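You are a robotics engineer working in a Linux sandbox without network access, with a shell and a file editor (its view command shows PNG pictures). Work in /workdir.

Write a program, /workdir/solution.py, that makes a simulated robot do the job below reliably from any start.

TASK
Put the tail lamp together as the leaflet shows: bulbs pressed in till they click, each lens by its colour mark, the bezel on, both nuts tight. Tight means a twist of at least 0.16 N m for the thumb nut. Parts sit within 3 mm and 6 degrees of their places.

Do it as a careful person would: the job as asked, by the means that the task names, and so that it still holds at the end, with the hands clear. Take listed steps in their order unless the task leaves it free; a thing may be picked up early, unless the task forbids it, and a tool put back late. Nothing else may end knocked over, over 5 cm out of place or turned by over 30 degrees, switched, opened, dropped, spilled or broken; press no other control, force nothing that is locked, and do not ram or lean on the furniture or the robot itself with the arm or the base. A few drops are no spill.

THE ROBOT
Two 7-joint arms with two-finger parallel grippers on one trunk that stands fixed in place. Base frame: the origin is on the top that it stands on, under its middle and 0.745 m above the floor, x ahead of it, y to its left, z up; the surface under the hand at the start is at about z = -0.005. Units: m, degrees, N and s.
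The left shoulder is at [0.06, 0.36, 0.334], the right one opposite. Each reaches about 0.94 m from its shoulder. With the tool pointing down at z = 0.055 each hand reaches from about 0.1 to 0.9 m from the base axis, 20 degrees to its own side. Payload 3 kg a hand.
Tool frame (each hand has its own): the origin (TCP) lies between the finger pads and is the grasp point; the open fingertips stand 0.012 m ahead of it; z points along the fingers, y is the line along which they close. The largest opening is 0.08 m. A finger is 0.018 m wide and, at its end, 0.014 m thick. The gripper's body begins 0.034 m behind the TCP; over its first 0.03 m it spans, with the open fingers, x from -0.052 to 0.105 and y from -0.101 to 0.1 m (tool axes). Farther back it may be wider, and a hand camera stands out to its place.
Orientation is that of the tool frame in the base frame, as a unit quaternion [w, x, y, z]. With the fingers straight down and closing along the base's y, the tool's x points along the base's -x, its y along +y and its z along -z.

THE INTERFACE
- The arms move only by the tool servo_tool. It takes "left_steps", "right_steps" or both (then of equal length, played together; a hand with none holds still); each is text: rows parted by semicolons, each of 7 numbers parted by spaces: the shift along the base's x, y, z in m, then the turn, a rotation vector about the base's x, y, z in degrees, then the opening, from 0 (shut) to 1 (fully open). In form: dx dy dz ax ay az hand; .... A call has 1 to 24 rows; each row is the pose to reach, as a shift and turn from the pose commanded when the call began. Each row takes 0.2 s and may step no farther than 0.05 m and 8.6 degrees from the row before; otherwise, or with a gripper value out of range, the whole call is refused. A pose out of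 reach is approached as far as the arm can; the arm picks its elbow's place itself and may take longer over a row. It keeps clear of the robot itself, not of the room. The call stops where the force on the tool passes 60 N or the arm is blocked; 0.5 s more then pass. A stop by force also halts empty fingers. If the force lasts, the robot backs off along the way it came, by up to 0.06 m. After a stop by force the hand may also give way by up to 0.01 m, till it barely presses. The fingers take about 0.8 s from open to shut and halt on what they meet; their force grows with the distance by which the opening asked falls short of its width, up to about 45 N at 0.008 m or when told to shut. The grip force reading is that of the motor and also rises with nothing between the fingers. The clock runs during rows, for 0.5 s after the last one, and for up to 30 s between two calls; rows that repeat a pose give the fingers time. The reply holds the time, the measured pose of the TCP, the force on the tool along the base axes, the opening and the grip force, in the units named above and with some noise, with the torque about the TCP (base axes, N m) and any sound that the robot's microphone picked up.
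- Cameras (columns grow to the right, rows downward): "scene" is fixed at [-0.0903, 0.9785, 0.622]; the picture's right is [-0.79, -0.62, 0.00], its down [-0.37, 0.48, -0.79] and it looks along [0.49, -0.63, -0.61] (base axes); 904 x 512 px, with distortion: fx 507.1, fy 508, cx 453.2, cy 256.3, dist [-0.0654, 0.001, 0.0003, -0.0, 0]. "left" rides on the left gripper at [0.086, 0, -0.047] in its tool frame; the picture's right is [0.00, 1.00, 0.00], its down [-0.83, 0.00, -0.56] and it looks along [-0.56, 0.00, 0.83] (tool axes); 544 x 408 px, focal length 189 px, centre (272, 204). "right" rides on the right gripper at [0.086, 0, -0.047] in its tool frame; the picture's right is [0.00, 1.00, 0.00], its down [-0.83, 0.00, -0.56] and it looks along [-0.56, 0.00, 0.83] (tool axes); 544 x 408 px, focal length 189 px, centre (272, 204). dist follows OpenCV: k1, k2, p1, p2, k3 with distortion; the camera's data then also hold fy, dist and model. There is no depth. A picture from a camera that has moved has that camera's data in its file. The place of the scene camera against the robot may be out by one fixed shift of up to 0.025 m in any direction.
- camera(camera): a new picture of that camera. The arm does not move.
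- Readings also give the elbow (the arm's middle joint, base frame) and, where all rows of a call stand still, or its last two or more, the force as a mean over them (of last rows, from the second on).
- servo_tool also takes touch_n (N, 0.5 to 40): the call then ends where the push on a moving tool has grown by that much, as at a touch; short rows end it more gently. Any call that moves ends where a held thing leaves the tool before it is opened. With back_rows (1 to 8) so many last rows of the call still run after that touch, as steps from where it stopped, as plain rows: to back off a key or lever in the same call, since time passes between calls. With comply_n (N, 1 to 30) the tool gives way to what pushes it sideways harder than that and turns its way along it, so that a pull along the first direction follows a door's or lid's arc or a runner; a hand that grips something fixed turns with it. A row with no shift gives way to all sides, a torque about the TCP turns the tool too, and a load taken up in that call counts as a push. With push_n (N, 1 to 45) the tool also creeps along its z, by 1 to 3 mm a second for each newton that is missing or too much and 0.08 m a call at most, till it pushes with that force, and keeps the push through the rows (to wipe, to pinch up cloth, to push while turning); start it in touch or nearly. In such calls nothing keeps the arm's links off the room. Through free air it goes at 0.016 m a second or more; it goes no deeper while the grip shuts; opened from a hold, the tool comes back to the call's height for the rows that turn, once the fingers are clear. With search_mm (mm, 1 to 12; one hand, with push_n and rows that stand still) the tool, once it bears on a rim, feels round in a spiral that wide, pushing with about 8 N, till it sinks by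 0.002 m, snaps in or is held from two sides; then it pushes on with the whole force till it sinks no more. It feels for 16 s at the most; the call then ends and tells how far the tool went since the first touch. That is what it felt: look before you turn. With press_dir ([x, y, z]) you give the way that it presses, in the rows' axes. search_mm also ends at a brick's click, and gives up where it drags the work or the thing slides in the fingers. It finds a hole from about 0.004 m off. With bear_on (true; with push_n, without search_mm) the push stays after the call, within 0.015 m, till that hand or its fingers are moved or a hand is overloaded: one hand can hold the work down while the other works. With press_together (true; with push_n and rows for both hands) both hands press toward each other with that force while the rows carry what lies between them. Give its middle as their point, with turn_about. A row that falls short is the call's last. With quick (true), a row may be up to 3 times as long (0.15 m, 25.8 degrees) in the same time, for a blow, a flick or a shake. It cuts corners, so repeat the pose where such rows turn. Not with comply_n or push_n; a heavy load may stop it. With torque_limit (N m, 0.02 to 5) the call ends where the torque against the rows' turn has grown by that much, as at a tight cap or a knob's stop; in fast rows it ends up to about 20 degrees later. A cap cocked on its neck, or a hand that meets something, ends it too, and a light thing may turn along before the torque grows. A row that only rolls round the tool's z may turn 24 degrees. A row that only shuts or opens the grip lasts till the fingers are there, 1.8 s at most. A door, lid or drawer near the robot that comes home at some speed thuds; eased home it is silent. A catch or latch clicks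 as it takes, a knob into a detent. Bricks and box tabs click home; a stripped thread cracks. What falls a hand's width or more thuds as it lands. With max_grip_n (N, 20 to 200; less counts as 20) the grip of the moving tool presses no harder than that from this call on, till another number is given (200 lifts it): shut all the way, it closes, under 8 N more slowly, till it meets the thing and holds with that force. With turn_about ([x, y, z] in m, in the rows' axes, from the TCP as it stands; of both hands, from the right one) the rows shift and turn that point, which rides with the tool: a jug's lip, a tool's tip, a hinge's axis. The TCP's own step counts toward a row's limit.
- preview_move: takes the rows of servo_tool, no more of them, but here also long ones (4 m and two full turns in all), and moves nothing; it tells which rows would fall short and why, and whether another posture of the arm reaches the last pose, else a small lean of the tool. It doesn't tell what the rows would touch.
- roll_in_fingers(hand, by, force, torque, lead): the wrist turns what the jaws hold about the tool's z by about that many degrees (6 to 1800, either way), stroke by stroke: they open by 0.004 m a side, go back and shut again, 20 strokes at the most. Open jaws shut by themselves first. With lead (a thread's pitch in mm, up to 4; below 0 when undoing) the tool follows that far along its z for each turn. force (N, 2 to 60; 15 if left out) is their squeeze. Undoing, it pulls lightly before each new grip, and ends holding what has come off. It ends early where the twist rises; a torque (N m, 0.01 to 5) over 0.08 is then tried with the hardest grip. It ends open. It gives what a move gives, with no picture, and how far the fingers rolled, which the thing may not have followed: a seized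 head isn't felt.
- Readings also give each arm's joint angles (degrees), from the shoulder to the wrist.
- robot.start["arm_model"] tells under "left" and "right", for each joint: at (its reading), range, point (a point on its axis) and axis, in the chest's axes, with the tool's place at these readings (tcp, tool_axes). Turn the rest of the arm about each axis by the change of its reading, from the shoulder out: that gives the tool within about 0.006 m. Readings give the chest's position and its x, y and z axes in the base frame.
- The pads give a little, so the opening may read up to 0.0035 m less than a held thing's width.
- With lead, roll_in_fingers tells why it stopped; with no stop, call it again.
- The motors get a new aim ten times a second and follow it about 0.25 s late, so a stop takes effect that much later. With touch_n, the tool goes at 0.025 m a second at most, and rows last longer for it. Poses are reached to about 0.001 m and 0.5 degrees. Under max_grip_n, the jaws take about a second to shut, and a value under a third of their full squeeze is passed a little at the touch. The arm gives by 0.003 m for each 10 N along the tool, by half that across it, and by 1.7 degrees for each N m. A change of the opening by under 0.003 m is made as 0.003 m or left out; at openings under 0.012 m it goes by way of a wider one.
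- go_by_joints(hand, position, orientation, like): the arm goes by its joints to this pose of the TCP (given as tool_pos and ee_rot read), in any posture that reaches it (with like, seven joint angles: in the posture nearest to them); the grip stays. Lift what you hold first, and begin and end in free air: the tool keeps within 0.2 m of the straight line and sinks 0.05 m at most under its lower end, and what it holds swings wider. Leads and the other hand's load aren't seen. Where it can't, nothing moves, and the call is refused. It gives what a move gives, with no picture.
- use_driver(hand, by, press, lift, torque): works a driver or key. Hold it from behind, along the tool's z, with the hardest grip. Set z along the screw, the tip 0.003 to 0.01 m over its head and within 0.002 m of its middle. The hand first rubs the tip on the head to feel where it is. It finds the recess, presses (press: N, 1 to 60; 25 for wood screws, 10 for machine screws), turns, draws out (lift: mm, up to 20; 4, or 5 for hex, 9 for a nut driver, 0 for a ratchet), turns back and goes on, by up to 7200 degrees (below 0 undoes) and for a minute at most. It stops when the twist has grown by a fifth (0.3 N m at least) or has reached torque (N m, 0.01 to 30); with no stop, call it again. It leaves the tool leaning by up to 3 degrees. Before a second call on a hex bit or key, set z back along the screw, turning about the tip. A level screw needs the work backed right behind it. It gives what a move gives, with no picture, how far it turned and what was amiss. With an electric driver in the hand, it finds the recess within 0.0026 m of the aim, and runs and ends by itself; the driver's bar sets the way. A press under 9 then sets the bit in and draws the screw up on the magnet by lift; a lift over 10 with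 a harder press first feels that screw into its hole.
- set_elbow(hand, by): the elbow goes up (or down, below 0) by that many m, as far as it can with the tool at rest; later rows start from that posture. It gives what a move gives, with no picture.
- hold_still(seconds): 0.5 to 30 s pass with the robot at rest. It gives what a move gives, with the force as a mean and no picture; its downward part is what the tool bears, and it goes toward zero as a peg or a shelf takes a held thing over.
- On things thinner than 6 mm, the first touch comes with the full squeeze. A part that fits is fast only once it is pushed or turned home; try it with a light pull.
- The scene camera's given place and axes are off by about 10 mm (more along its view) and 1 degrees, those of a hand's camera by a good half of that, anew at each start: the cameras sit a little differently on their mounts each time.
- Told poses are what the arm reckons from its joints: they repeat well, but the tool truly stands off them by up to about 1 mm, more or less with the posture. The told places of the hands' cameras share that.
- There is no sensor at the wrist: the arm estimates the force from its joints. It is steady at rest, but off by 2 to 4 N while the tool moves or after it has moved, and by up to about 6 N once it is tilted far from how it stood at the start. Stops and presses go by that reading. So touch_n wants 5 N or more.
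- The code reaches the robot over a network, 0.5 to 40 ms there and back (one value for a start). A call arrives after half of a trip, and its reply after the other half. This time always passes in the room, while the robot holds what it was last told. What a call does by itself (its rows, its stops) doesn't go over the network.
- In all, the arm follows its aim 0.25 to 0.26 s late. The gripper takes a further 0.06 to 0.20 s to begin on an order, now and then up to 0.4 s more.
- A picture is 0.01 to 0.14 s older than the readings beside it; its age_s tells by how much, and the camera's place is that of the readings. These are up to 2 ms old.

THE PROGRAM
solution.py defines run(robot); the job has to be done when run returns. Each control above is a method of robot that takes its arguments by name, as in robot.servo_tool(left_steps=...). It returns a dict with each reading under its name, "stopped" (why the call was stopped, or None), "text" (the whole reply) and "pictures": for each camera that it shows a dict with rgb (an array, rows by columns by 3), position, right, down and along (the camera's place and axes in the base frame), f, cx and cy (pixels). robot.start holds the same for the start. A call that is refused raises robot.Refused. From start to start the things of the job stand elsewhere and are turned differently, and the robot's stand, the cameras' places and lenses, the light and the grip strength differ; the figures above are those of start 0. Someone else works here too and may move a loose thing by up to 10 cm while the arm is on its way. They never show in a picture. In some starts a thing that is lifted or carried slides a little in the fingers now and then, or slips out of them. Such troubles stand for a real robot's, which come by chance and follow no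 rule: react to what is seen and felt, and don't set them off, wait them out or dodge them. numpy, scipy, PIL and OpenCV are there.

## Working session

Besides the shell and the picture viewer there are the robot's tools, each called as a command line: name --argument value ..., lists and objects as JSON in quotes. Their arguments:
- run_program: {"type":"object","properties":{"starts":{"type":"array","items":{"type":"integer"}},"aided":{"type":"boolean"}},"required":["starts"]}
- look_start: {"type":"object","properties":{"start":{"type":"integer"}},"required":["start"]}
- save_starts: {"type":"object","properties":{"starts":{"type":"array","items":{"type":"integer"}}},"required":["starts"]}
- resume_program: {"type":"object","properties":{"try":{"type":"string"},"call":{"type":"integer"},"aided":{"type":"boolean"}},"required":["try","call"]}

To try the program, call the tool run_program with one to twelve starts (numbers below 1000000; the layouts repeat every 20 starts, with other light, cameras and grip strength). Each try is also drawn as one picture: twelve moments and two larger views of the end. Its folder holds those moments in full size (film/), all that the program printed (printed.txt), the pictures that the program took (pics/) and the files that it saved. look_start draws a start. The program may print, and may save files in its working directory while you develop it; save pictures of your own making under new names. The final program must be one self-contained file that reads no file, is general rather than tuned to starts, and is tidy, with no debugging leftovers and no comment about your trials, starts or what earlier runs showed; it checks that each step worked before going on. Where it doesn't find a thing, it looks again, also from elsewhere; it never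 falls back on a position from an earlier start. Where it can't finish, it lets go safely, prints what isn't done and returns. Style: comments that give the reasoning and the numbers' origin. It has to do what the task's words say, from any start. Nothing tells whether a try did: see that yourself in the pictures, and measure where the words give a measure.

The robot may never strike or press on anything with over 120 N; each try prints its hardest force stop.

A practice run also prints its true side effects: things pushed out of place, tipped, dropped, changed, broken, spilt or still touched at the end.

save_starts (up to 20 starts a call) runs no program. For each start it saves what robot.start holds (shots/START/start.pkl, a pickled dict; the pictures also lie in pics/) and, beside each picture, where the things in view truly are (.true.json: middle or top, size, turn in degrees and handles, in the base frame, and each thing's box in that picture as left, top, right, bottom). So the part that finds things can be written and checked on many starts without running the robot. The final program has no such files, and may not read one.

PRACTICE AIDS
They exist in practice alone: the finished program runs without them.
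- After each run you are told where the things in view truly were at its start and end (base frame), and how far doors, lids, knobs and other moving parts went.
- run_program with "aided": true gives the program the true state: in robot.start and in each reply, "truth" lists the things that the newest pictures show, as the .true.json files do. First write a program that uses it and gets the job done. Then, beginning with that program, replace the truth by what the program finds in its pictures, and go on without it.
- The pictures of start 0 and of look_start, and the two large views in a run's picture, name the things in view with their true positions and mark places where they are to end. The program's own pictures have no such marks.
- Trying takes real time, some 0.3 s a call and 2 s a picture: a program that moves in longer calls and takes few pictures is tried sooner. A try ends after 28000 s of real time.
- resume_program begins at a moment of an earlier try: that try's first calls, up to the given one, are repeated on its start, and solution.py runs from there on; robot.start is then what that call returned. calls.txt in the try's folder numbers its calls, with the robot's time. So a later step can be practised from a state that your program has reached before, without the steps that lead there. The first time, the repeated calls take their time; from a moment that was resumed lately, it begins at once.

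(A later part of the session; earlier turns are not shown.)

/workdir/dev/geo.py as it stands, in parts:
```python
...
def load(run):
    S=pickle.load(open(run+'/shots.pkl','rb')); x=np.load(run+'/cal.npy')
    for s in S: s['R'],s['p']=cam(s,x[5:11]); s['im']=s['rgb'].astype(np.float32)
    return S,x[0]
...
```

View /workdir/dev/m.png

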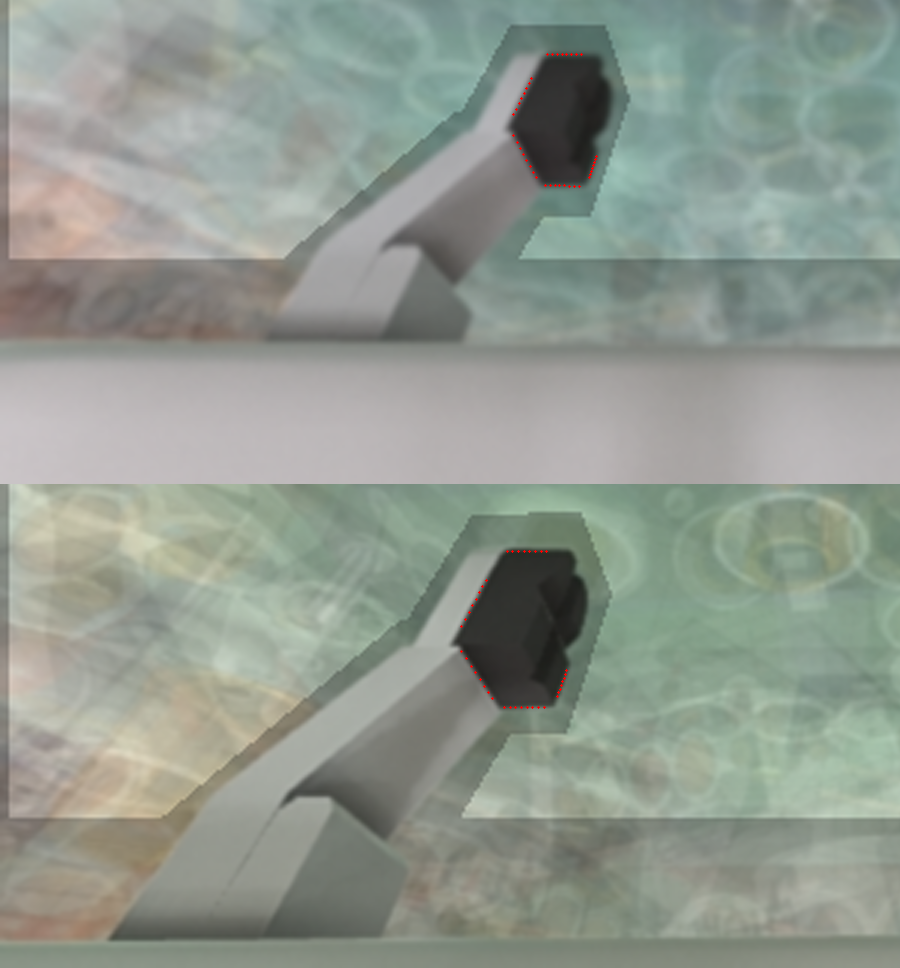

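```bash
cd /workdir; ls; ls src dev runs; cat src/a_head.py src/b_parts.py src/c_view.py
```

```text
dev
pics
runs
shots
solution.py
src
start0
dev:
base0.py
cal0.py
ex1.py
ex2.py
ex3.py
ex4.py
ex5.py
ex6.py
ex7.py
geo.py
kin.py
m.png
m2.png
mont.py
p.sh
padfit.py
reach.py
sheetA.png
sheetB.png
tab.py
tab.txt
z.py

runs:
002_start1
003_start0
004_start19
004_start4
004_start5
005_start5
006_start5
007_start5
008_start5
009_start5
010_start1
011_start1
012_start5

src:
a_head.py
b_parts.py
c_view.py
"""Assemble the tail lamp: bulbs, lenses, bezel, thumb nuts, in the leaflet's order.

Everything is located with the hand cameras, which are calibrated first. The left
hand fits the parts; the right one holds a part that lay on its side while the left
takes it anew from the top. Lengths are in m, angles in degrees, in the base frame.
"""
import itertools

import cv2
import numpy as np
from scipy import ndimage
from scipy.optimize import least_squares
from scipy.spatial.transform import Rotation

X, Y, UP = np.eye(3)


class Setback(Exception):
    """A step did not work out; its caller may try again."""


# ---------------------------------------------------------------- geometry

def turn(axis, degrees):
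    return Rotation.from_rotvec(np.multiply(axis, degrees), degrees=True).as_matrix()


def unit(v):
    return v / np.maximum(np.linalg.norm(v, axis=-1, keepdims=True), 1e-12)


def heading(v):
    return np.degrees(np.arctan2(v[1], v[0]))


def wrap(degrees):
    return (degrees + 180) % 360 - 180


def angle_between(a, b):
    return np.degrees(np.arccos(np.clip(unit(a) @ unit(b), -1, 1)))


def flat_distance(a, b):
    return np.linalg.norm(np.asarray(a)[..., :2] - np.asarray(b)[..., :2], axis=-1)


class Pose:
    """A frame: origin p and axes R (columns). Calling it maps local points out."""

    def __init__(self, p=(0, 0, 0), R=np.eye(3)):
        self.p, self.R = np.array(p, float), np.array(R, float)

    def __call__(self, points):
        return np.asarray(points) @ self.R.T + self.p

    def __mul__(self, other):
        return Pose(self(other.p), self.R @ other.R)

    def inverse(self):
        return Pose(-self.p @ self.R, self.R.T)

    def local(self, points):
        return (np.asarray(points) - self.p) @ self.R

    def shifted(self, by):
        return Pose(self.p + by, self.R)

    def at_height(self, z):
        return Pose([*self.p[:2], z], self.R)

    def moved(self, twist):
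        """Shifted by twist[:3] and turned about its origin by twist[3:] (degrees)."""
        return Pose(self.p + twist[:3], turn(twist[3:], 1) @ self.R)

    def twist_to(self, other):
        return np.r_[other.p - self.p, Rotation.from_matrix(other.R @ self.R.T).as_rotvec(degrees=True)]

    @property
    def axis(self):
        return self.R[:, 2]


def pointing_down(p, yaw, pitch=0):
    """A tool pose whose camera faces along the heading yaw; pitch tips its view downward."""
    return Pose(p, turn(UP, yaw) @ turn(Y, 180 + pitch))


def circle(radius, z, x=0.0, count=48):
    a = np.arange(count) * 2 * np.pi / count
    return np.c_[x + radius * np.cos(a), radius * np.sin(a), np.full(count, z)]


def circle_edge(radius, z, x=0.0, count=32):
    """An edge is an array of rows: a point on it and its direction there."""
    points = circle(radius, z, x, count)
    return np.c_[points, unit(np.roll(points, -1, 0) - np.roll(points, 1, 0))]


def line_edge(a, b, count):
    a, b = np.array(a, float), np.array(b, float)
    share = (np.arange(count)[:, None] + 1) / (count + 1)
    return np.c_[a + share * (b - a), np.tile(unit(b - a), (count, 1))]


def rectangle(half_x, half_y, centre=(0, 0, 0)):
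    return np.array([[1, 1, 0], [-1, 1, 0], [-1, -1, 0], [1, -1, 0]]) * [half_x, half_y, 0] + centre


def polygon_edge(corners, spacing):
    return np.vstack([line_edge(a, b, max(2, int(np.linalg.norm(b - a) / spacing)))
                      for a, b in zip(corners, np.roll(corners, -1, 0))])


# ---------------------------------------------------------------- the hand's shape (tool frame)

# A finger's tip and its slanting shank, generously, with y counted from the pad's face.
FINGER = [np.array([[x, y, z] for x in (-0.011, 0.011) for y, z in outline]) for outline in (
    [(-0.0015, 0.014), (0.016, 0.014), (-0.0015, -0.009), (0.016, -0.009)],
    [(0.006, -0.005), (0.017, -0.004), (0.013, -0.036), (0.029, -0.026), (0.029, -0.036)])]
PALM_EDGE = np.array([0.03, 0, -0.032])


# ---------------------------------------------------------------- pictures

def sample(image, uv):
    """Interpolated pixel values at uv (any shape that ends in 2)."""
    flat = np.clip(uv.reshape(-1, 2), -1000, 2000).astype(np.float32)
    count = len(flat)
    flat = np.resize(flat, (count // 1024 + 1, 1024, 2))
    values = cv2.remap(image, flat, None, cv2.INTER_LINEAR, borderMode=cv2.BORDER_REPLICATE)
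    return values.reshape(-1, *image.shape[2:])[:count].reshape(uv.shape[:-1] + image.shape[2:])


class View:
    """A hand camera's picture with the camera's and the tool's pose."""

    def __init__(self, picture, tool, gap, correction):
        self.rgb = cv2.GaussianBlur(np.float32(picture["rgb"]), (0, 0), 0.7)
        self.told = Pose(picture["position"], np.c_[picture["right"], picture["down"], picture["along"]])
        self.focal = picture["f"]
        # The told centre counts from the picture's corner, indices from a pixel's middle.
        self.centre = np.array([picture["cx"], picture["cy"]]) - 0.5
        self.tool, self.gap = tool, gap
        self.correct(correction)

    def correct(self, correction):
        """Place the camera, and mask the picture's border and the hand itself."""
        self.camera = self.told * correction
        self.clear = np.zeros(self.rgb.shape[:2], np.uint8)
        self.clear[3:-3, 3:-3] = 1
        self.hide([self.tool((finger + Y * self.gap / 2) * [1, side, 1]) for side in (-1, 1) for finger in FINGER])
        self.clear[int(self.project(self.tool(PALM_EDGE))[1]):] = 0

    def hide(self, convex_pieces):
        for points in convex_pieces:
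            cv2.fillConvexPoly(self.clear, cv2.convexHull(np.int32(self.project(points).round())), 0)

    def project(self, points):
        local = self.camera.local(points)
        return local[..., :2] / np.maximum(local[..., 2:], 0.005) * self.focal + self.centre

    def shows(self, uv):
        return sample(self.clear, uv) > 0

    def on_level(self, uv, z):
        """Where the rays through these pixels meet the height z."""
        rays = np.c_[(uv - self.centre) / self.focal, np.ones(len(uv))] @ self.camera.R.T
        return self.camera.p + rays * ((z - self.camera.p[2]) / np.minimum(rays[:, 2:], -1e-3))

    def trace(self, pose, edge):
        """The rows of an edge that are in sight, with their pixels and their normals in the picture."""
        uv = self.project(pose(edge[:, :3]))
        along = unit(self.project(pose(edge[:, :3] + 1e-4 * edge[:, 3:])) - uv)
        seen = self.shows(uv)
        return edge[seen], uv[seen], along[seen, ::-1] * [1, -1]


def find_edges(image, uv, normals, reach):
    """For each pixel: how far along its normal the nearest clear step in colour lies, and its contrast."""
    steps = np.arange(-reach - 1, reach + 1.1, 0.5)
    lines = uv[:, None] + steps[:, None] * normals[:, None]
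    along = normals[:, None, ::-1] * [1, -1]
    colours = sample(image, np.stack([lines - along, lines, lines + along])).mean(0)
    change = colours[:, 2:] - colours[:, :-2]
    # A change of hue counts threefold: shadows hardly make one.
    grey = change.mean(2, keepdims=True)
    slope = np.linalg.norm(grey + 3 * (change - grey), axis=2)
    before, middle, after = slope[:, :-2], slope[:, 1:-1], slope[:, 2:]
    peaks = middle * ((middle >= before) & (middle > after))
    best = np.arange(len(uv)), np.argmax(peaks * np.exp(-(steps[2:-2] / reach) ** 2), 1)
    bend = np.maximum(2 * middle[best] - before[best] - after[best], 1e-6)
    offsets = steps[2:-2][best[1]] + np.clip(0.25 * (after[best] - before[best]) / bend, -0.25, 0.25)
    return offsets, peaks[best] / (colours.mean((1, 2)) + 40)
```

```bash
cd /workdir; cat dev/base0.py dev/kin.py; cat dev/tab.txt | head -80
```

```text
import numpy as np, cv2, pickle
from scipy.spatial.transform import Rotation as Rot
DOWN=np.diag([-1.,1,-1])
CAM=np.array([0.086,0,-0.047])
def Rz(a): return Rot.from_euler('z',a,degrees=True).as_matrix()
def Ry(a): return Rot.from_euler('y',a,degrees=True).as_matrix()
def Rx(a): return Rot.from_euler('x',a,degrees=True).as_matrix()
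def tool(yaw,pitch=0): return Rz(yaw)@Ry(pitch)@DOWN   # pitch>0: camera looks more straight down
class Bot:
    def __init__(s,robot):
        s.r=robot; s.last=robot.start; s.grip={h:(1.0 if robot.start[h+'_finger_force']<3 else 0.0) for h in('left','right')}; s.shots=[]
    def pose(s,h):
        q=s.last[h+'_ee_rot']; return np.array(s.last[h+'_tool_pos']),Rot.from_quat([*q[1:],q[0]]).as_matrix()
    def go(s,h,p=None,R=None,g=None,step=0.04,hold=0,say=False,**kw):
        p0,R0=s.pose(h)
        p=p0 if p is None else np.array(p,float); R=R0 if R is None else R
        if g is not None: s.grip[h]=g
        d=p-p0; w=Rot.from_matrix(R@R0.T).as_rotvec(degrees=True)
        n=int(max(1,np.ceil(np.linalg.norm(d)/step),np.ceil(np.linalg.norm(w)/8)))
        m=min(n,24-hold)
        rows=[[*(d*i/n),*(w*i/n),s.grip[h]] for i in range(1,m+1)]
        rows+=[rows[-1]]*hold
        s.last=s.r.servo_tool(**{h+'_steps':';'.join(' '.join('%.5f'%v for v in r) for r in rows)},**kw)
        if s.last['stopped'] or say: print('--',h,s.last['stopped'],'\n',s.brief(h))
        if m<n and not s.last['stopped']: return s.go(h,p,R,step=step,hold=hold,say=say,**kw)
        return s.last
    def brief(s,h):
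        o='right' if h=='left' else 'left'
        return ' | '.join(l for l in s.last['text'].split('\n') if not l.startswith((o,'chest',h+'_elbow','truth')))
    def shot(s,h,tag=''):
        r=s.r.camera(camera=h); pic=dict(r['pictures'][h]); 
        if h!='scene': pic['pose']=s.pose(h)
        pic['truth']=r.get('truth'); pic['tag']=tag; pic['h']=h
        pic['gap']=s.last.get(h+'_finger_gap')
        s.shots.append(pic); pickle.dump(s.shots,open('shots.pkl','wb')); return r
    def view(s,h,target,dist,yaw,pitch,tag=''):
        R=tool(yaw,pitch); al=R@np.array([-0.563,0,0.826])
        p=np.array(target)-al*dist-R@CAM
        s.go(h,p,R); print(tag,p.round(4),s.pose(h)[0],s.last[h+'_joint angles']); return s.shot(h,tag)
    def fine(s,h,p,R=None):
        s.go(h,p,R,hold=1)
        for i in range(2):
            e=np.array(p)-s.pose(h)[0]
            if np.linalg.norm(e)<0.0004: break
            s.go(h,p,R,hold=1); print('  fine',e.round(4),(np.array(p)-s.pose(h)[0]).round(4))
    def call(s,name,h,**kw):
        s.last=getattr(s.r,name)(hand=h,**kw); print('--',name,kw,s.last['stopped'],'\n',s.brief(h)); return s.last
    def joints(s,h,p,R,like):
        q=Rot.from_matrix(R).as_quat(); return s.call('go_by_joints',h,position=[float(v) for v in p],orientation=[float(v) for v in (q[3],*q[:3])],like=like)
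class Kin:
    def __init__(s,start,h):
        m=start['arm_model'][h]; s.at=np.array(m['at']); s.lim=np.array(m['range']); c=np.array(start['chest position'])
        s.pt=np.array(m['point'])+c; s.ax=np.array(m['axis']); s.ax/=np.linalg.norm(s.ax,axis=1)[:,None]; s.tcp=np.array(m['tcp'])+c; s.R0=np.array(m['tool_axes']).T; s.sg=s.ax[0,2]
    def fk(s,q):
        R=np.eye(3); t=np.zeros(3); P=[];A=[]
        Rs=Rot.from_rotvec(s.ax*np.radians(np.array(q)-s.at)[:,None]).as_matrix()
        for i in range(7):
            P.append(R@s.pt[i]+t); A.append(R@s.ax[i]); t=t+R@(s.pt[i]-Rs[i]@s.pt[i]); R=R@Rs[i]
        return R@s.tcp+t,R@s.R0,np.array(P),np.array(A)
    def ik(s,p,R,q=None,q3=0):
        if q is None:
            az=np.degrees(np.arctan2(p[1]-s.pt[0,1],p[0]-s.pt[0,0])); best=None
            for q7 in (-150,-45,60):
                r=s.ik(p,R,np.array([s.sg*az,10,q3,130,0,40,q7]))
                if best is None or r[1]<best[1]: best=r
            return best
        q=np.array(q,float)
        for i in range(80):
            t,Q,P,A=s.fk(q); e=np.r_[p-t,.3*Rot.from_matrix(R@Q.T).as_rotvec()]
            if np.linalg.norm(e)<1e-5: break
            J=np.c_[np.cross(A,t-P),.3*A].T; J[:,2]=0
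            d=np.degrees(J.T@np.linalg.solve(J@J.T+1e-4*np.eye(6),e)); q=np.clip(q+d/max(1,abs(d).max()/20),s.lim[:,0]+3,s.lim[:,1]-3)
        return q,np.linalg.norm(e)
==  0 L [0.3503, 0.5074, 0.3392] [0.0, 0.0, 1.0, 0.0] R [0.5582, 0.0429, 0.3071] [0.0, 0.0, 1.0, 0.0] cam [-0.0903  0.9785  0.622 ] 188.7 188.7
   black parts tray [0.286, 0.632, 0.002] [0.27, 0.29, 0.014] -86.0 0  
   black parts tray [0.394, -0.049, 0.002] [0.17, 0.28, 0.014] -87.0 0  
   chrome bezel [0.392, -0.019, 0.01] [0.238, 0.059, 0.008] 3.0 0  
   lamp body [0.313, 0.262, 0.014] [0.256, 0.096, 0.038] -58.0 0 [-0.005, 0.033] 
   orange lens [0.332, 0.55, 0.023]  -86.0 0  
   pearl bulb [0.173, 0.62, 0.01]  32.0 78  
   pearl bulb [0.2, 0.724, 0.01]  -59.0 78  
   pearl bulb [0.281, 0.657, 0.01]  -15.0 78  
   red lens [0.32, 0.72, 0.023]  -86.0 0  
   tail lamp leaflet [0.557, 0.289, 0.128] [0.42, 0.193, 0.265] -89.0 0  
   thumb nut [0.238, 0.53, 0.008]  -86.0 0  
   thumb nut [0.377, -0.095, 0.008]  -87.0 0  
   white lens [0.336, 0.635, 0.023] [0.052, 0.052, 0.048] -86.0 0  
==  1 L [0.0684, 0.7797, 0.2875] [0.0, -0.001, 1.0, 0.0] R [0.5357, 0.0169, 0.2397] [-0.001, -0.001, 1.0, 0.0] cam [ 0.1835 -0.5136  0.4703] 188.7 188.7
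   black parts tray [0.291, 0.636, -0.002] [0.27, 0.29, 0.014] -83.0 0  
   black parts tray [0.379, -0.046, -0.002] [0.17, 0.28, 0.014] -82.0 0  
   chrome bezel [0.375, -0.016, 0.006] [0.238, 0.059, 0.008] 8.0 0  
   lamp body [0.275, 0.348, 0.01] [0.256, 0.096, 0.038] 146.0 0 [-0.009, 0.029] 
   orange lens [0.341, 0.556, 0.019]  -83.0 0  
   pearl bulb [0.18, 0.606, 0.007]  54.0 78  
   pearl bulb [0.198, 0.668, 0.007]  43.0 78  
   pearl bulb [0.251, 0.719, 0.007]  -129.0 78  
   red lens [0.322, 0.725, 0.019]  -83.0 0  
   red t-shirt [0.364, -0.275, 0.02] None None None  {'corners': [[0.473, -0.209, -0.001], [0.263, -0.171, -0.003], [0.259, -0.306, -0.003], [0.451, -0.346, 0.032]], 'top_z': 0.074, 'own_corners': [[0.387, -0.283, -0.003], [0.356, -0.272, 0.048], [0.264, -0.285, -0.004], [0.459, -0.261, -0.004]], 'lies_open': 0.23, 'neck': [0.263, -0.2, -0.001]}
   shallow basket [0.364, -0.262, 0.016] [0.29, 0.215, 0.05] 7.0 0  
   tail lamp leaflet [0.575, 0.305, 0.124] [0.42, 0.193, 0.265] -81.0 0  
   thumb nut [0.248, 0.532, 0.004]  -83.0 0  
   thumb nut [0.365, -0.093, 0.004]  -82.0 0  
   white lens [0.341, 0.642, 0.019] [0.052, 0.052, 0.048] -83.0 0  
==  2 L [0.3058, 0.4596, 0.3188] [0.002, -0.002, 1.0, -0.001] R [0.4853, 0.0026, 0.3367] [0.0, 0.0, 1.0, 0.0] cam [-0.0826 -0.3284  0.6938] 188.7 188.7
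   black parts tray [0.285, 0.546, 0.003] [0.27, 0.29, 0.014] -84.0 0  
   black parts tray [0.332, -0.081, 0.003] [0.17, 0.28, 0.014] -86.0 0  
   chrome bezel [0.329, -0.051, 0.011] [0.238, 0.059, 0.008] 4.0 0  
   lamp body [0.316, 0.247, 0.015] [0.256, 0.096, 0.038] 159.0 0 [-0.004, 0.034] 
   orange lens [0.334, 0.466, 0.023]  -84.0 0  
   pearl bulb [0.217, 0.517, 0.011]  -157.0 78  
   pearl bulb [0.246, 0.649, 0.011]  -70.0 78  
   pearl bulb [0.28, 0.548, 0.011]  -22.0 78  
   red lens [0.315, 0.635, 0.023]  -84.0 0  
   tail lamp leaflet [0.571, 0.201, 0.128] [0.42, 0.193, 0.265] -84.0 0  
   thumb nut [0.241, 0.443, 0.009]  -84.0 0  
   thumb nut [0.315, -0.127, 0.009]  -86.0 0  
   white lens [0.334, 0.552, 0.023] [0.052, 0.052, 0.048] -84.0 0  
==  3 L [0.0684, 0.7797, 0.3038] [0.0, 0.0, 1.0, 0.0] R [0.5888, 0.0629, 0.3384] [0.0, 0.0, 1.0, 0.001] cam [-0.284   1.0629  0.3436] 188.7 188.7
   black parts tray [0.29, 0.556, 0.005] [0.27, 0.29, 0.014] -83.0 0  
   black parts tray [0.439, -0.108, 0.005] [0.17, 0.28, 0.014] -86.0 0  
   chrome bezel [0.437, -0.078, 0.013] [0.238, 0.059, 0.008] 4.0 0  
   lamp body [0.35, 0.276, 0.017] [0.256, 0.096, 0.038] -81.0 0 [-0.002, 0.036] 
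   orange lens [0.34, 0.477, 0.026]  -83.0 0  
   pearl bulb [0.168, 0.634, 0.014]  -37.0 78  
   pearl bulb [0.177, 0.571, 0.014]  -118.0 78  
   pearl bulb [0.215, 0.495, 0.014]  132.0 78  
   red lens [0.319, 0.646, 0.026]  -83.0 0  
   tail lamp leaflet [0.582, 0.24, 0.131] [0.42, 0.193, 0.265] -83.0 0  
   thumb nut [0.267, 0.453, 0.011]  -163.0 0  
   thumb nut [0.422, -0.154, 0.011]  -86.0 0  
   white lens [0.34, 0.563, 0.026] [0.052, 0.052, 0.048] -83.0 0  
==  4 L [0.4084, 0.5541, 0.2545] [0.0, 0.0, 1.0, 0.0] R [0.5527, 0.0893, 0.3333] [-0.001, 0.0, 1.0, 0.0] cam [-0.0794  0.6408  0.8005] 188.7 188.7
   black parts tray [0.342, 0.493, 0.0] [0.27, 0.29, 0.014] -88.0 0  
   chrome bezel [0.336, -0.155, 0.008] [0.238, 0.059, 0.008] 1.0 0  
   lamp body [0.323, 0.175, 0.012] [0.256, 0.096, 0.038] 51.0 0 [-0.007, 0.031] 
   orange lens [0.385, 0.409, 0.02]  -88.0 0  
   pearl bulb [0.231, 0.511, 0.008]  134.0 78  
   pearl bulb [0.264, 0.57, 0.008]  87.0 78  
   pearl bulb [0.3, 0.54, 0.008]  146.0 78  
   red lens [0.38, 0.579, 0.02]  -88.0 0  
   tail lamp leaflet [0.603, 0.068, 0.125] [0.42, 0.193, 0.265] -90.0 0  
   thumb nut [0.245, 0.389, 0.006]  25.0 0  
   thumb nut [0.318, -0.23, 0.006]  -89.0 0  
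   white lens [0.392, 0.494, 0.02] [0.052, 0.052, 0.048] -88.0 0  
==  5 L [0.3226, 0.4725, 0.3424] [0.001, 0.0, 1.0, 0.0] R [0.6015, 0.0447, 0.328] [0.0, 0.0, 1.0, 0.0] cam [-0.046  -0.1406  0.848 ] 188.7 188.7
   black parts tray [0.342, -0.116, 0.002] [0.17, 0.28, 0.014] -92.0 0  
   black parts tray [0.429, 0.543, 0.002] [0.27, 0.29, 0.014] -96.0 0  
   chrome bezel [0.343, -0.086, 0.01] [0.238, 0.059, 0.008] -2.0 0  
   lamp body [0.328, 0.159, 0.014] [0.256, 0.096, 0.038] -135.0 0 [-0.005, 0.033] 
   orange lens [0.461, 0.455, 0.023]  -96.0 0  
   pearl bulb [0.366, 0.555, 0.01]  -10.0 78  
   pearl bulb [0.371, 0.514, 0.02]  -96.0 0  
   pearl bulb [0.399, 0.661, 0.01]  160.0 79  
```

```bash
cd /workdir; cat dev/cal0.py dev/padfit.py dev/geo.py dev/mont.py dev/p.sh
```

```text
import sys,pickle,numpy as np,cv2
from scipy.spatial.transform import Rotation as Rot
from scipy import ndimage as ni
from scipy.optimize import least_squares
np.set_printoptions(suppress=True,precision=3,linewidth=200)
def told(s): return np.c_[s['right'],s['down'],s['along']],np.array(s['position'])
def cam(s,m):
    R,p=told(s); return R@Rot.from_rotvec(m[3:6]).as_matrix(),p+R@m[:3]
def rays(s,uv,m):
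    f=s['f']*(1+(m[6] if len(m)>6 else 0)); c=np.array([s['cx']-.5,s['cy']-.5])+(m[8:10]*100 if len(m)>8 else 0)
    xy=(uv-c)/f
    if len(m)>7: xy=xy*(1+m[7]*(xy**2).sum(1))[:,None]
    R,p=cam(s,m); return p,np.c_[xy,np.ones(len(xy))]@R.T
def ground(s,uv,m,z):
    p,d=rays(s,uv,m); t=(z-p[2])/d[:,2]; return (p+d*t[:,None])[:,:2],t
def ridges(s):
    im=s['rgb'].astype(np.float32); b=cv2.GaussianBlur(im,(0,0),1.5)
    green=(b[...,1]>1.15*b[...,0])&(b[...,1]>0.9*b[...,2])&(b[...,1]>40)&(2*b[...,1]>1.13*(b[...,0]+b[...,2]))
    green[250:]=0
    green=cv2.erode(green.astype(np.uint8),np.ones((9,9)),borderValue=0)>0
    g=np.log(im@np.float32([.4,.4,.2])+10); sg=1.7
    D=lambda a,b: ni.gaussian_filter(g,sg,order=(b,a))
    gx,gy,xx,xy,yy=D(1,0),D(0,1),D(2,0),D(1,1),D(0,2)
    lam=(xx+yy)/2-np.hypot((xx-yy)/2,xy); a=.5*np.arctan2(2*xy,xx-yy)+np.pi/2
    nx,ny=np.cos(a),np.sin(a); t=-(gx*nx+gy*ny)/np.minimum(lam,-1e-9)
    ok=green&(abs(t*nx)<.5)&(abs(t*ny)<.5)&(lam<-0.003)
    v,u=np.nonzero(ok); n=np.c_[nx[ok],ny[ok]]
    return np.c_[u,v]+n*t[ok][:,None],np.c_[-n[:,1],n[:,0]],-lam[ok]
def calib(S,extra=0,z=-0.005,verbose=True,m0=None):
    Rg=[ridges(s) for s in S]; m=np.zeros(6+extra)
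    if m0 is not None: m[:6]=m0[:6]
    def geo(m,z):
        out=[]
        for s,(uv,tg,w) in zip(S,Rg):
            P,t=ground(s,uv,m,z); d=ground(s,uv+tg,m,z)[0]-P; e=ground(s,uv+np.c_[tg[:,1],-tg[:,0]],m,z)[0]-P
            a=np.arctan2(d[:,1],d[:,0]); sc=abs(-np.sin(a)*e[:,0]+np.cos(a)*e[:,1])
            out.append((P,a,sc,(t>0)&(sc<0.003)))
        return out
    G=geo(m,z); ang=np.angle(sum((np.exp(4j*a)*ok).sum() for P,a,sc,ok in G))/4
    pitch=.05
    P,a,sc,ok=G[0]; off=[]
    for k in(0,1):
        n=np.array([np.cos(ang+k*np.pi/2),np.sin(ang+k*np.pi/2)]); sel=ok&(abs(np.cos(a-ang-k*np.pi/2))<.15)
        off.append(np.angle(np.exp(2j*np.pi*(P[sel]-[.35,.15])@n/pitch).sum())/2/np.pi)
    x=np.r_[z,ang,off,pitch,m]
    for it in range(len(S)+5):
        G=geo(x[5:],x[0]); obs=[]
        for i,(P,a,sc,ok) in enumerate(G[:it+1]):
            for k in(0,1):
                n=np.array([np.cos(x[1]+k*np.pi/2),np.sin(x[1]+k*np.pi/2)]); sel=ok&(abs(np.cos(a-x[1]-k*np.pi/2))<.2)
                c=(P-[.35,.15])@n/x[4]-x[2+k]; ph=np.angle(np.exp(2j*np.pi*c[sel]).sum())/2/np.pi
                idx=np.round(c-ph); sel&=abs(c-ph-idx)<(.15 if i>=it-1 else .05)
                obs.append((i,k,Rg[i][0][sel],idx[sel],sc[sel]))
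        def res(x,parts=False):
            r=[]
            for i,k,uv,idx,sc in obs:
                n=np.array([np.cos(x[1]+k*np.pi/2),np.sin(x[1]+k*np.pi/2)])
                r.append(((ground(S[i],uv,x[5:],x[0])[0]-[.35,.15])@n-(idx+x[2+k])*x[4])/sc)
            if parts: return r
            return np.concatenate(r+[x[5:8]/.005*.3,[(x[4]-.05)/(.00001 if it<len(S) else .01)],x[11:]/(1e-5 if it<len(S) else 1)])
        x=least_squares(res,x,loss='soft_l1',f_scale=.3,x_scale='jac',max_nfev=15).x
    r=res(x,True)
    if verbose: print('z %.2f ang %.2f pitch %.3f'%(x[0]*1e3,np.degrees(x[1]),x[4]*1e3),'t',x[5:8]*1e3,'r',np.degrees(x[8:11]),x[11:],'mad',np.median(abs(np.concatenate(r))).round(3),len(np.concatenate(r)))
    if verbose>1: print(np.array([np.median(a) for a in r]).round(2))
    return x
if __name__=='__main__':
  for run in sys.argv[1:]:
    S=pickle.load(open(run+'/shots.pkl','rb'))
    T=[(s['pose'][1].T@told(s)[0],s['pose'][1].T@(told(s)[1]-s['pose'][0])) for s in S]
    print(np.mean([t[0] for t in T],0).ravel()*1000,np.mean([t[1] for t in T],0)*1e3,np.std([t[1] for t in T],0)*1e3)
    x=calib(S,verbose=2); np.save(run+'/cal.npy',x); calib(S,4,verbose=2); calib(S[:5]); calib(S[:7])
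import sys,pickle; sys.path.insert(0,'dev')
for f in ('a_head','b_parts','c_view'): exec(open(f'src/{f}.py').read())
np.set_printoptions(suppress=True,precision=2,linewidth=200)
D=[]
for run in ('004_start5','004_start4','004_start19'):
    S=pickle.load(open(f'runs/{run}/shots.pkl','rb')); x=np.load(f'runs/{run}/cal.npy')
    corr=Pose().moved(np.r_[x[5:8],np.degrees(x[8:11])])
    V=[View(s,Pose(*s['pose']),.08,corr) for s in S]
    M=[v.tool.inverse()*v.camera for v in V]; m=M[0].moved(np.mean([M[0].twist_to(a) for a in M],0))
    v=V[0]; mask=v.clear; v.rgb=np.mean([a.rgb for a in V],0); v.camera=m; v.clear=np.ones_like(mask); v.mask=mask; D.append(v)
def model(g):
    hw,tip,top,t,yi=g/1e3; E=[]
    for s in(-1,1):
        y0=.04
        for a,b,n in (((hw,y0+.001,tip),(hw,y0+t,tip),8),((hw,y0+t,tip-.004),(hw,y0+t,top+.001),8),((hw-.001,y0+t,top),(-hw+.001,y0+t,top),8),((-hw,y0+t,top),(-hw,y0+.001,top),8),((-hw,y0+yi,top+.001),(-hw,y0+yi,top+.006),8)):
            E.append(line_edge(np.multiply(a,[1,s,1]),np.multiply(b,[1,s,1]),n))
    return np.vstack(E)
x=np.r_[8.75,11,-6,8.5,0,np.zeros(9)]
for reach in (6,4,3,2,2):
    obs=[]
    for i,v in enumerate(D):
        e,uv,n=v.trace(Pose(x[5+3*i:8+3*i]/1e3),model(x[:5])); o,c=find_edges(v.rgb,uv,n,reach); obs.append((uv+n*o[:,None],n))
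    def res(x): return np.concatenate([((v.project(model(x[:5])[:,:3]+x[5+3*i:8+3*i]/1e3)-obs[i][0])*obs[i][1]).sum(1) for i,v in enumerate(D)]+[x[5:]*1])
    x=least_squares(res,x,loss='soft_l1',f_scale=.3).x; print(x,np.median(abs(res(x))))
print(res(x)[:240].reshape(3,10,8).mean(2))
ims=[]
for i,v in enumerate(D):
    im=cv2.resize((v.rgb*(0.75+.25*v.mask[...,None])*1.5).clip(0,255).astype(np.uint8),None,fx=3,fy=3,interpolation=cv2.INTER_CUBIC)
    for u in v.project(model(x[:5])[:,:3]+x[5+3*i:8+3*i]/1e3): cv2.circle(im,np.int32((u+.5)*3),1,(255,0,0),-1)
    ims.append(im[740:,:900])
cv2.imwrite('dev/m.png',np.vstack(ims[:2])[...,::-1])
import sys; sys.path.insert(0,'dev')
from cal0 import *
def load(run):
    S=pickle.load(open(run+'/shots.pkl','rb')); x=np.load(run+'/cal.npy')
    for s in S: s['R'],s['p']=cam(s,x[5:11]); s['im']=s['rgb'].astype(np.float32)
    return S,x[0]
def proj(s,X):
    c=(X-s['p'])@s['R']; return c[...,:2]/c[...,2:]*s['f']+[s['cx']-.5,s['cy']-.5]
def samp(im,uv): return cv2.remap(im,uv[...,0].astype(np.float32),uv[...,1].astype(np.float32),cv2.INTER_CUBIC)
def Rz(a): return Rot.from_euler('z',a,degrees=True).as_matrix()
if __name__=='__main__':
    S,z=load('runs/004_start4'); o=np.array([.323,.175,z]); R=Rz(51)
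    X,Y=np.meshgrid(np.arange(-.03,.14,.00025),np.arange(.055,-.055,-.00025)); ims=[]
    for h in (3,5,10,12,16,20,24,30,38):
        P=np.stack([X,Y,X*0+h/1e3],-1)@R.T+o
        im=np.mean([samp(s['im'],proj(s,P)) for s in S[1:6]+S[7:10]+S[14:]],0); im=(255*(np.clip(im,0,255)/255)**.7).astype(np.uint8)
        cv2.putText(im,str(h),(5,30),0,1,(255,255,0),2); ims.append(im)
    cv2.imwrite('dev/m.png',np.vstack([np.hstack(ims[r:r+3]) for r in (0,3,6)])[...,::-1])
    cv2.imwrite('dev/m2.png',cv2.resize((255*(np.vstack([S[10]['rgb'][60:270],S[13]['rgb'][0:290]])/255)**.7).astype(np.uint8),None,fx=3,fy=3,interpolation=cv2.INTER_CUBIC)[...,::-1])
import sys,pickle,cv2,numpy as np
run=sys.argv[1]; S=pickle.load(open(run+'/shots.pkl','rb'))
idx=[int(a) for a in sys.argv[4:]] or range(len(S)); sc=float(sys.argv[2]); nc=int(sys.argv[3])
ims=[]
for i in idx:
    im=cv2.resize(S[i]['rgb'],None,fx=sc,fy=sc,interpolation=cv2.INTER_CUBIC if sc>1 else cv2.INTER_AREA).copy(); cv2.putText(im,f"{i} {S[i]['tag']}",(5,20),0,.6,(255,255,0),2); ims.append(im)
while len(ims)%nc: ims.append(ims[0]*0)
cv2.imwrite('dev/m.png',np.vstack([np.hstack(ims[r:r+nc]) for r in range(0,len(ims),nc)])[...,::-1])
sed -e 's/left_//g; s/right_//g; s/| ee_rot[^|]*//; s/| left joints allow[^|]*//; s/| right joints allow[^|]*//; s/; the commanded pose now lies on the row.s line, as far along as the tool got//g' -e "s/'size': [^]]*], //g; s/, 'foot_top_z': [^]]*]//g; s/'name': //g; s/'centre': //g; s/finger_//g; s/wrist_//; s/tool_//; s/time_s/t/" "$@" | grep -v -e '^-- left ' -e '^-- right '
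```

```bash
cd /workdir; python dev/mont.py runs/003_start0 0.9 4; python -c "
import pickle
S=pickle.load(open('runs/003_start0/shots.pkl','rb')); print([s['tag'] for s in S])
S=pickle.load(open('runs/006_start5/shots.pkl','rb')); print([s['tag'] for s in S])
S=pickle.load(open('runs/005_start5/shots.pkl','rb')); print([s['tag'] for s in S])
"; cat dev/ex5.py | head -80
```

```text
['tray', 'tray2', 'lens', 'body', 'body2', 'body3', 'body4', 'stud', 'leaf1', 'leaf2', 'bezel', 'bezel2']
['bezel1', 'bezel4', 'over', 'touch', 'after', 'nut1', 'nut4', 'over', 'touch', 'rolled', 'rolled', 'rolled', 'rolled']
['bulb0', 'bulb1', 'bulb2', 'bulb3', 'bulb4', 'over', 'touch', 'pushed', 'after', 'lens0', 'lens1', 'lens2', 'lens3', 'lens4', 'over', 'touch', 'after', 'bezel0', 'bezel1', 'bezel2', 'bezel3', 'bezel4', 'over', 'touch', 'after', 'nut0', 'nut1', 'nut2', 'nut3', 'nut4', 'over', 'touch', 'rolled']
import sys,time
def run(robot):
    sys.stdout=open('log.txt','w',buffering=1)
    b=Bot(robot); L='left'; b.grip[L]=.45
    def tr(r): print([(t['name'],t['centre'],t['yaw']) for t in r['truth'] if ('nut' in t['name'] and t['centre'][1]<.3) or 'body' in t['name']])
    def turn(a,n=2,**kw):
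        b.last=robot.servo_tool(left_steps=';'.join(f'0 0 0 0 0 {a*i/n} {b.grip[L]}' for i in range(1,n+1)),**kw)
        if kw: print('turn',a,n,kw,(b.last['stopped'] or '')[:18],b.last.get('heard'),b.last['left_torque'],b.last['left_finger_gap'],b.last['left_finger_force'])
    turn(100,6)
    for lim in (.15,.15,.2,.2,.3,.3): turn(-20,20,torque_limit=lim)
    turn(100,6)
    for n,lim in ((20,.3),(20,.4),(20,.6),(5,.4),(5,.6),(5,1)):
        b.go(L,g=.45); turn(20,3); turn(-5); b.go(L,g=0,hold=4,max_grip_n=200)
        turn(-60,n,torque_limit=lim); tr(b.shot(L))
    b.go(L,g=.45)
    b.call('roll_in_fingers',L,by=120,force=60,torque=1.0,lead=1); tr(b.shot(L,'rolled'))
```

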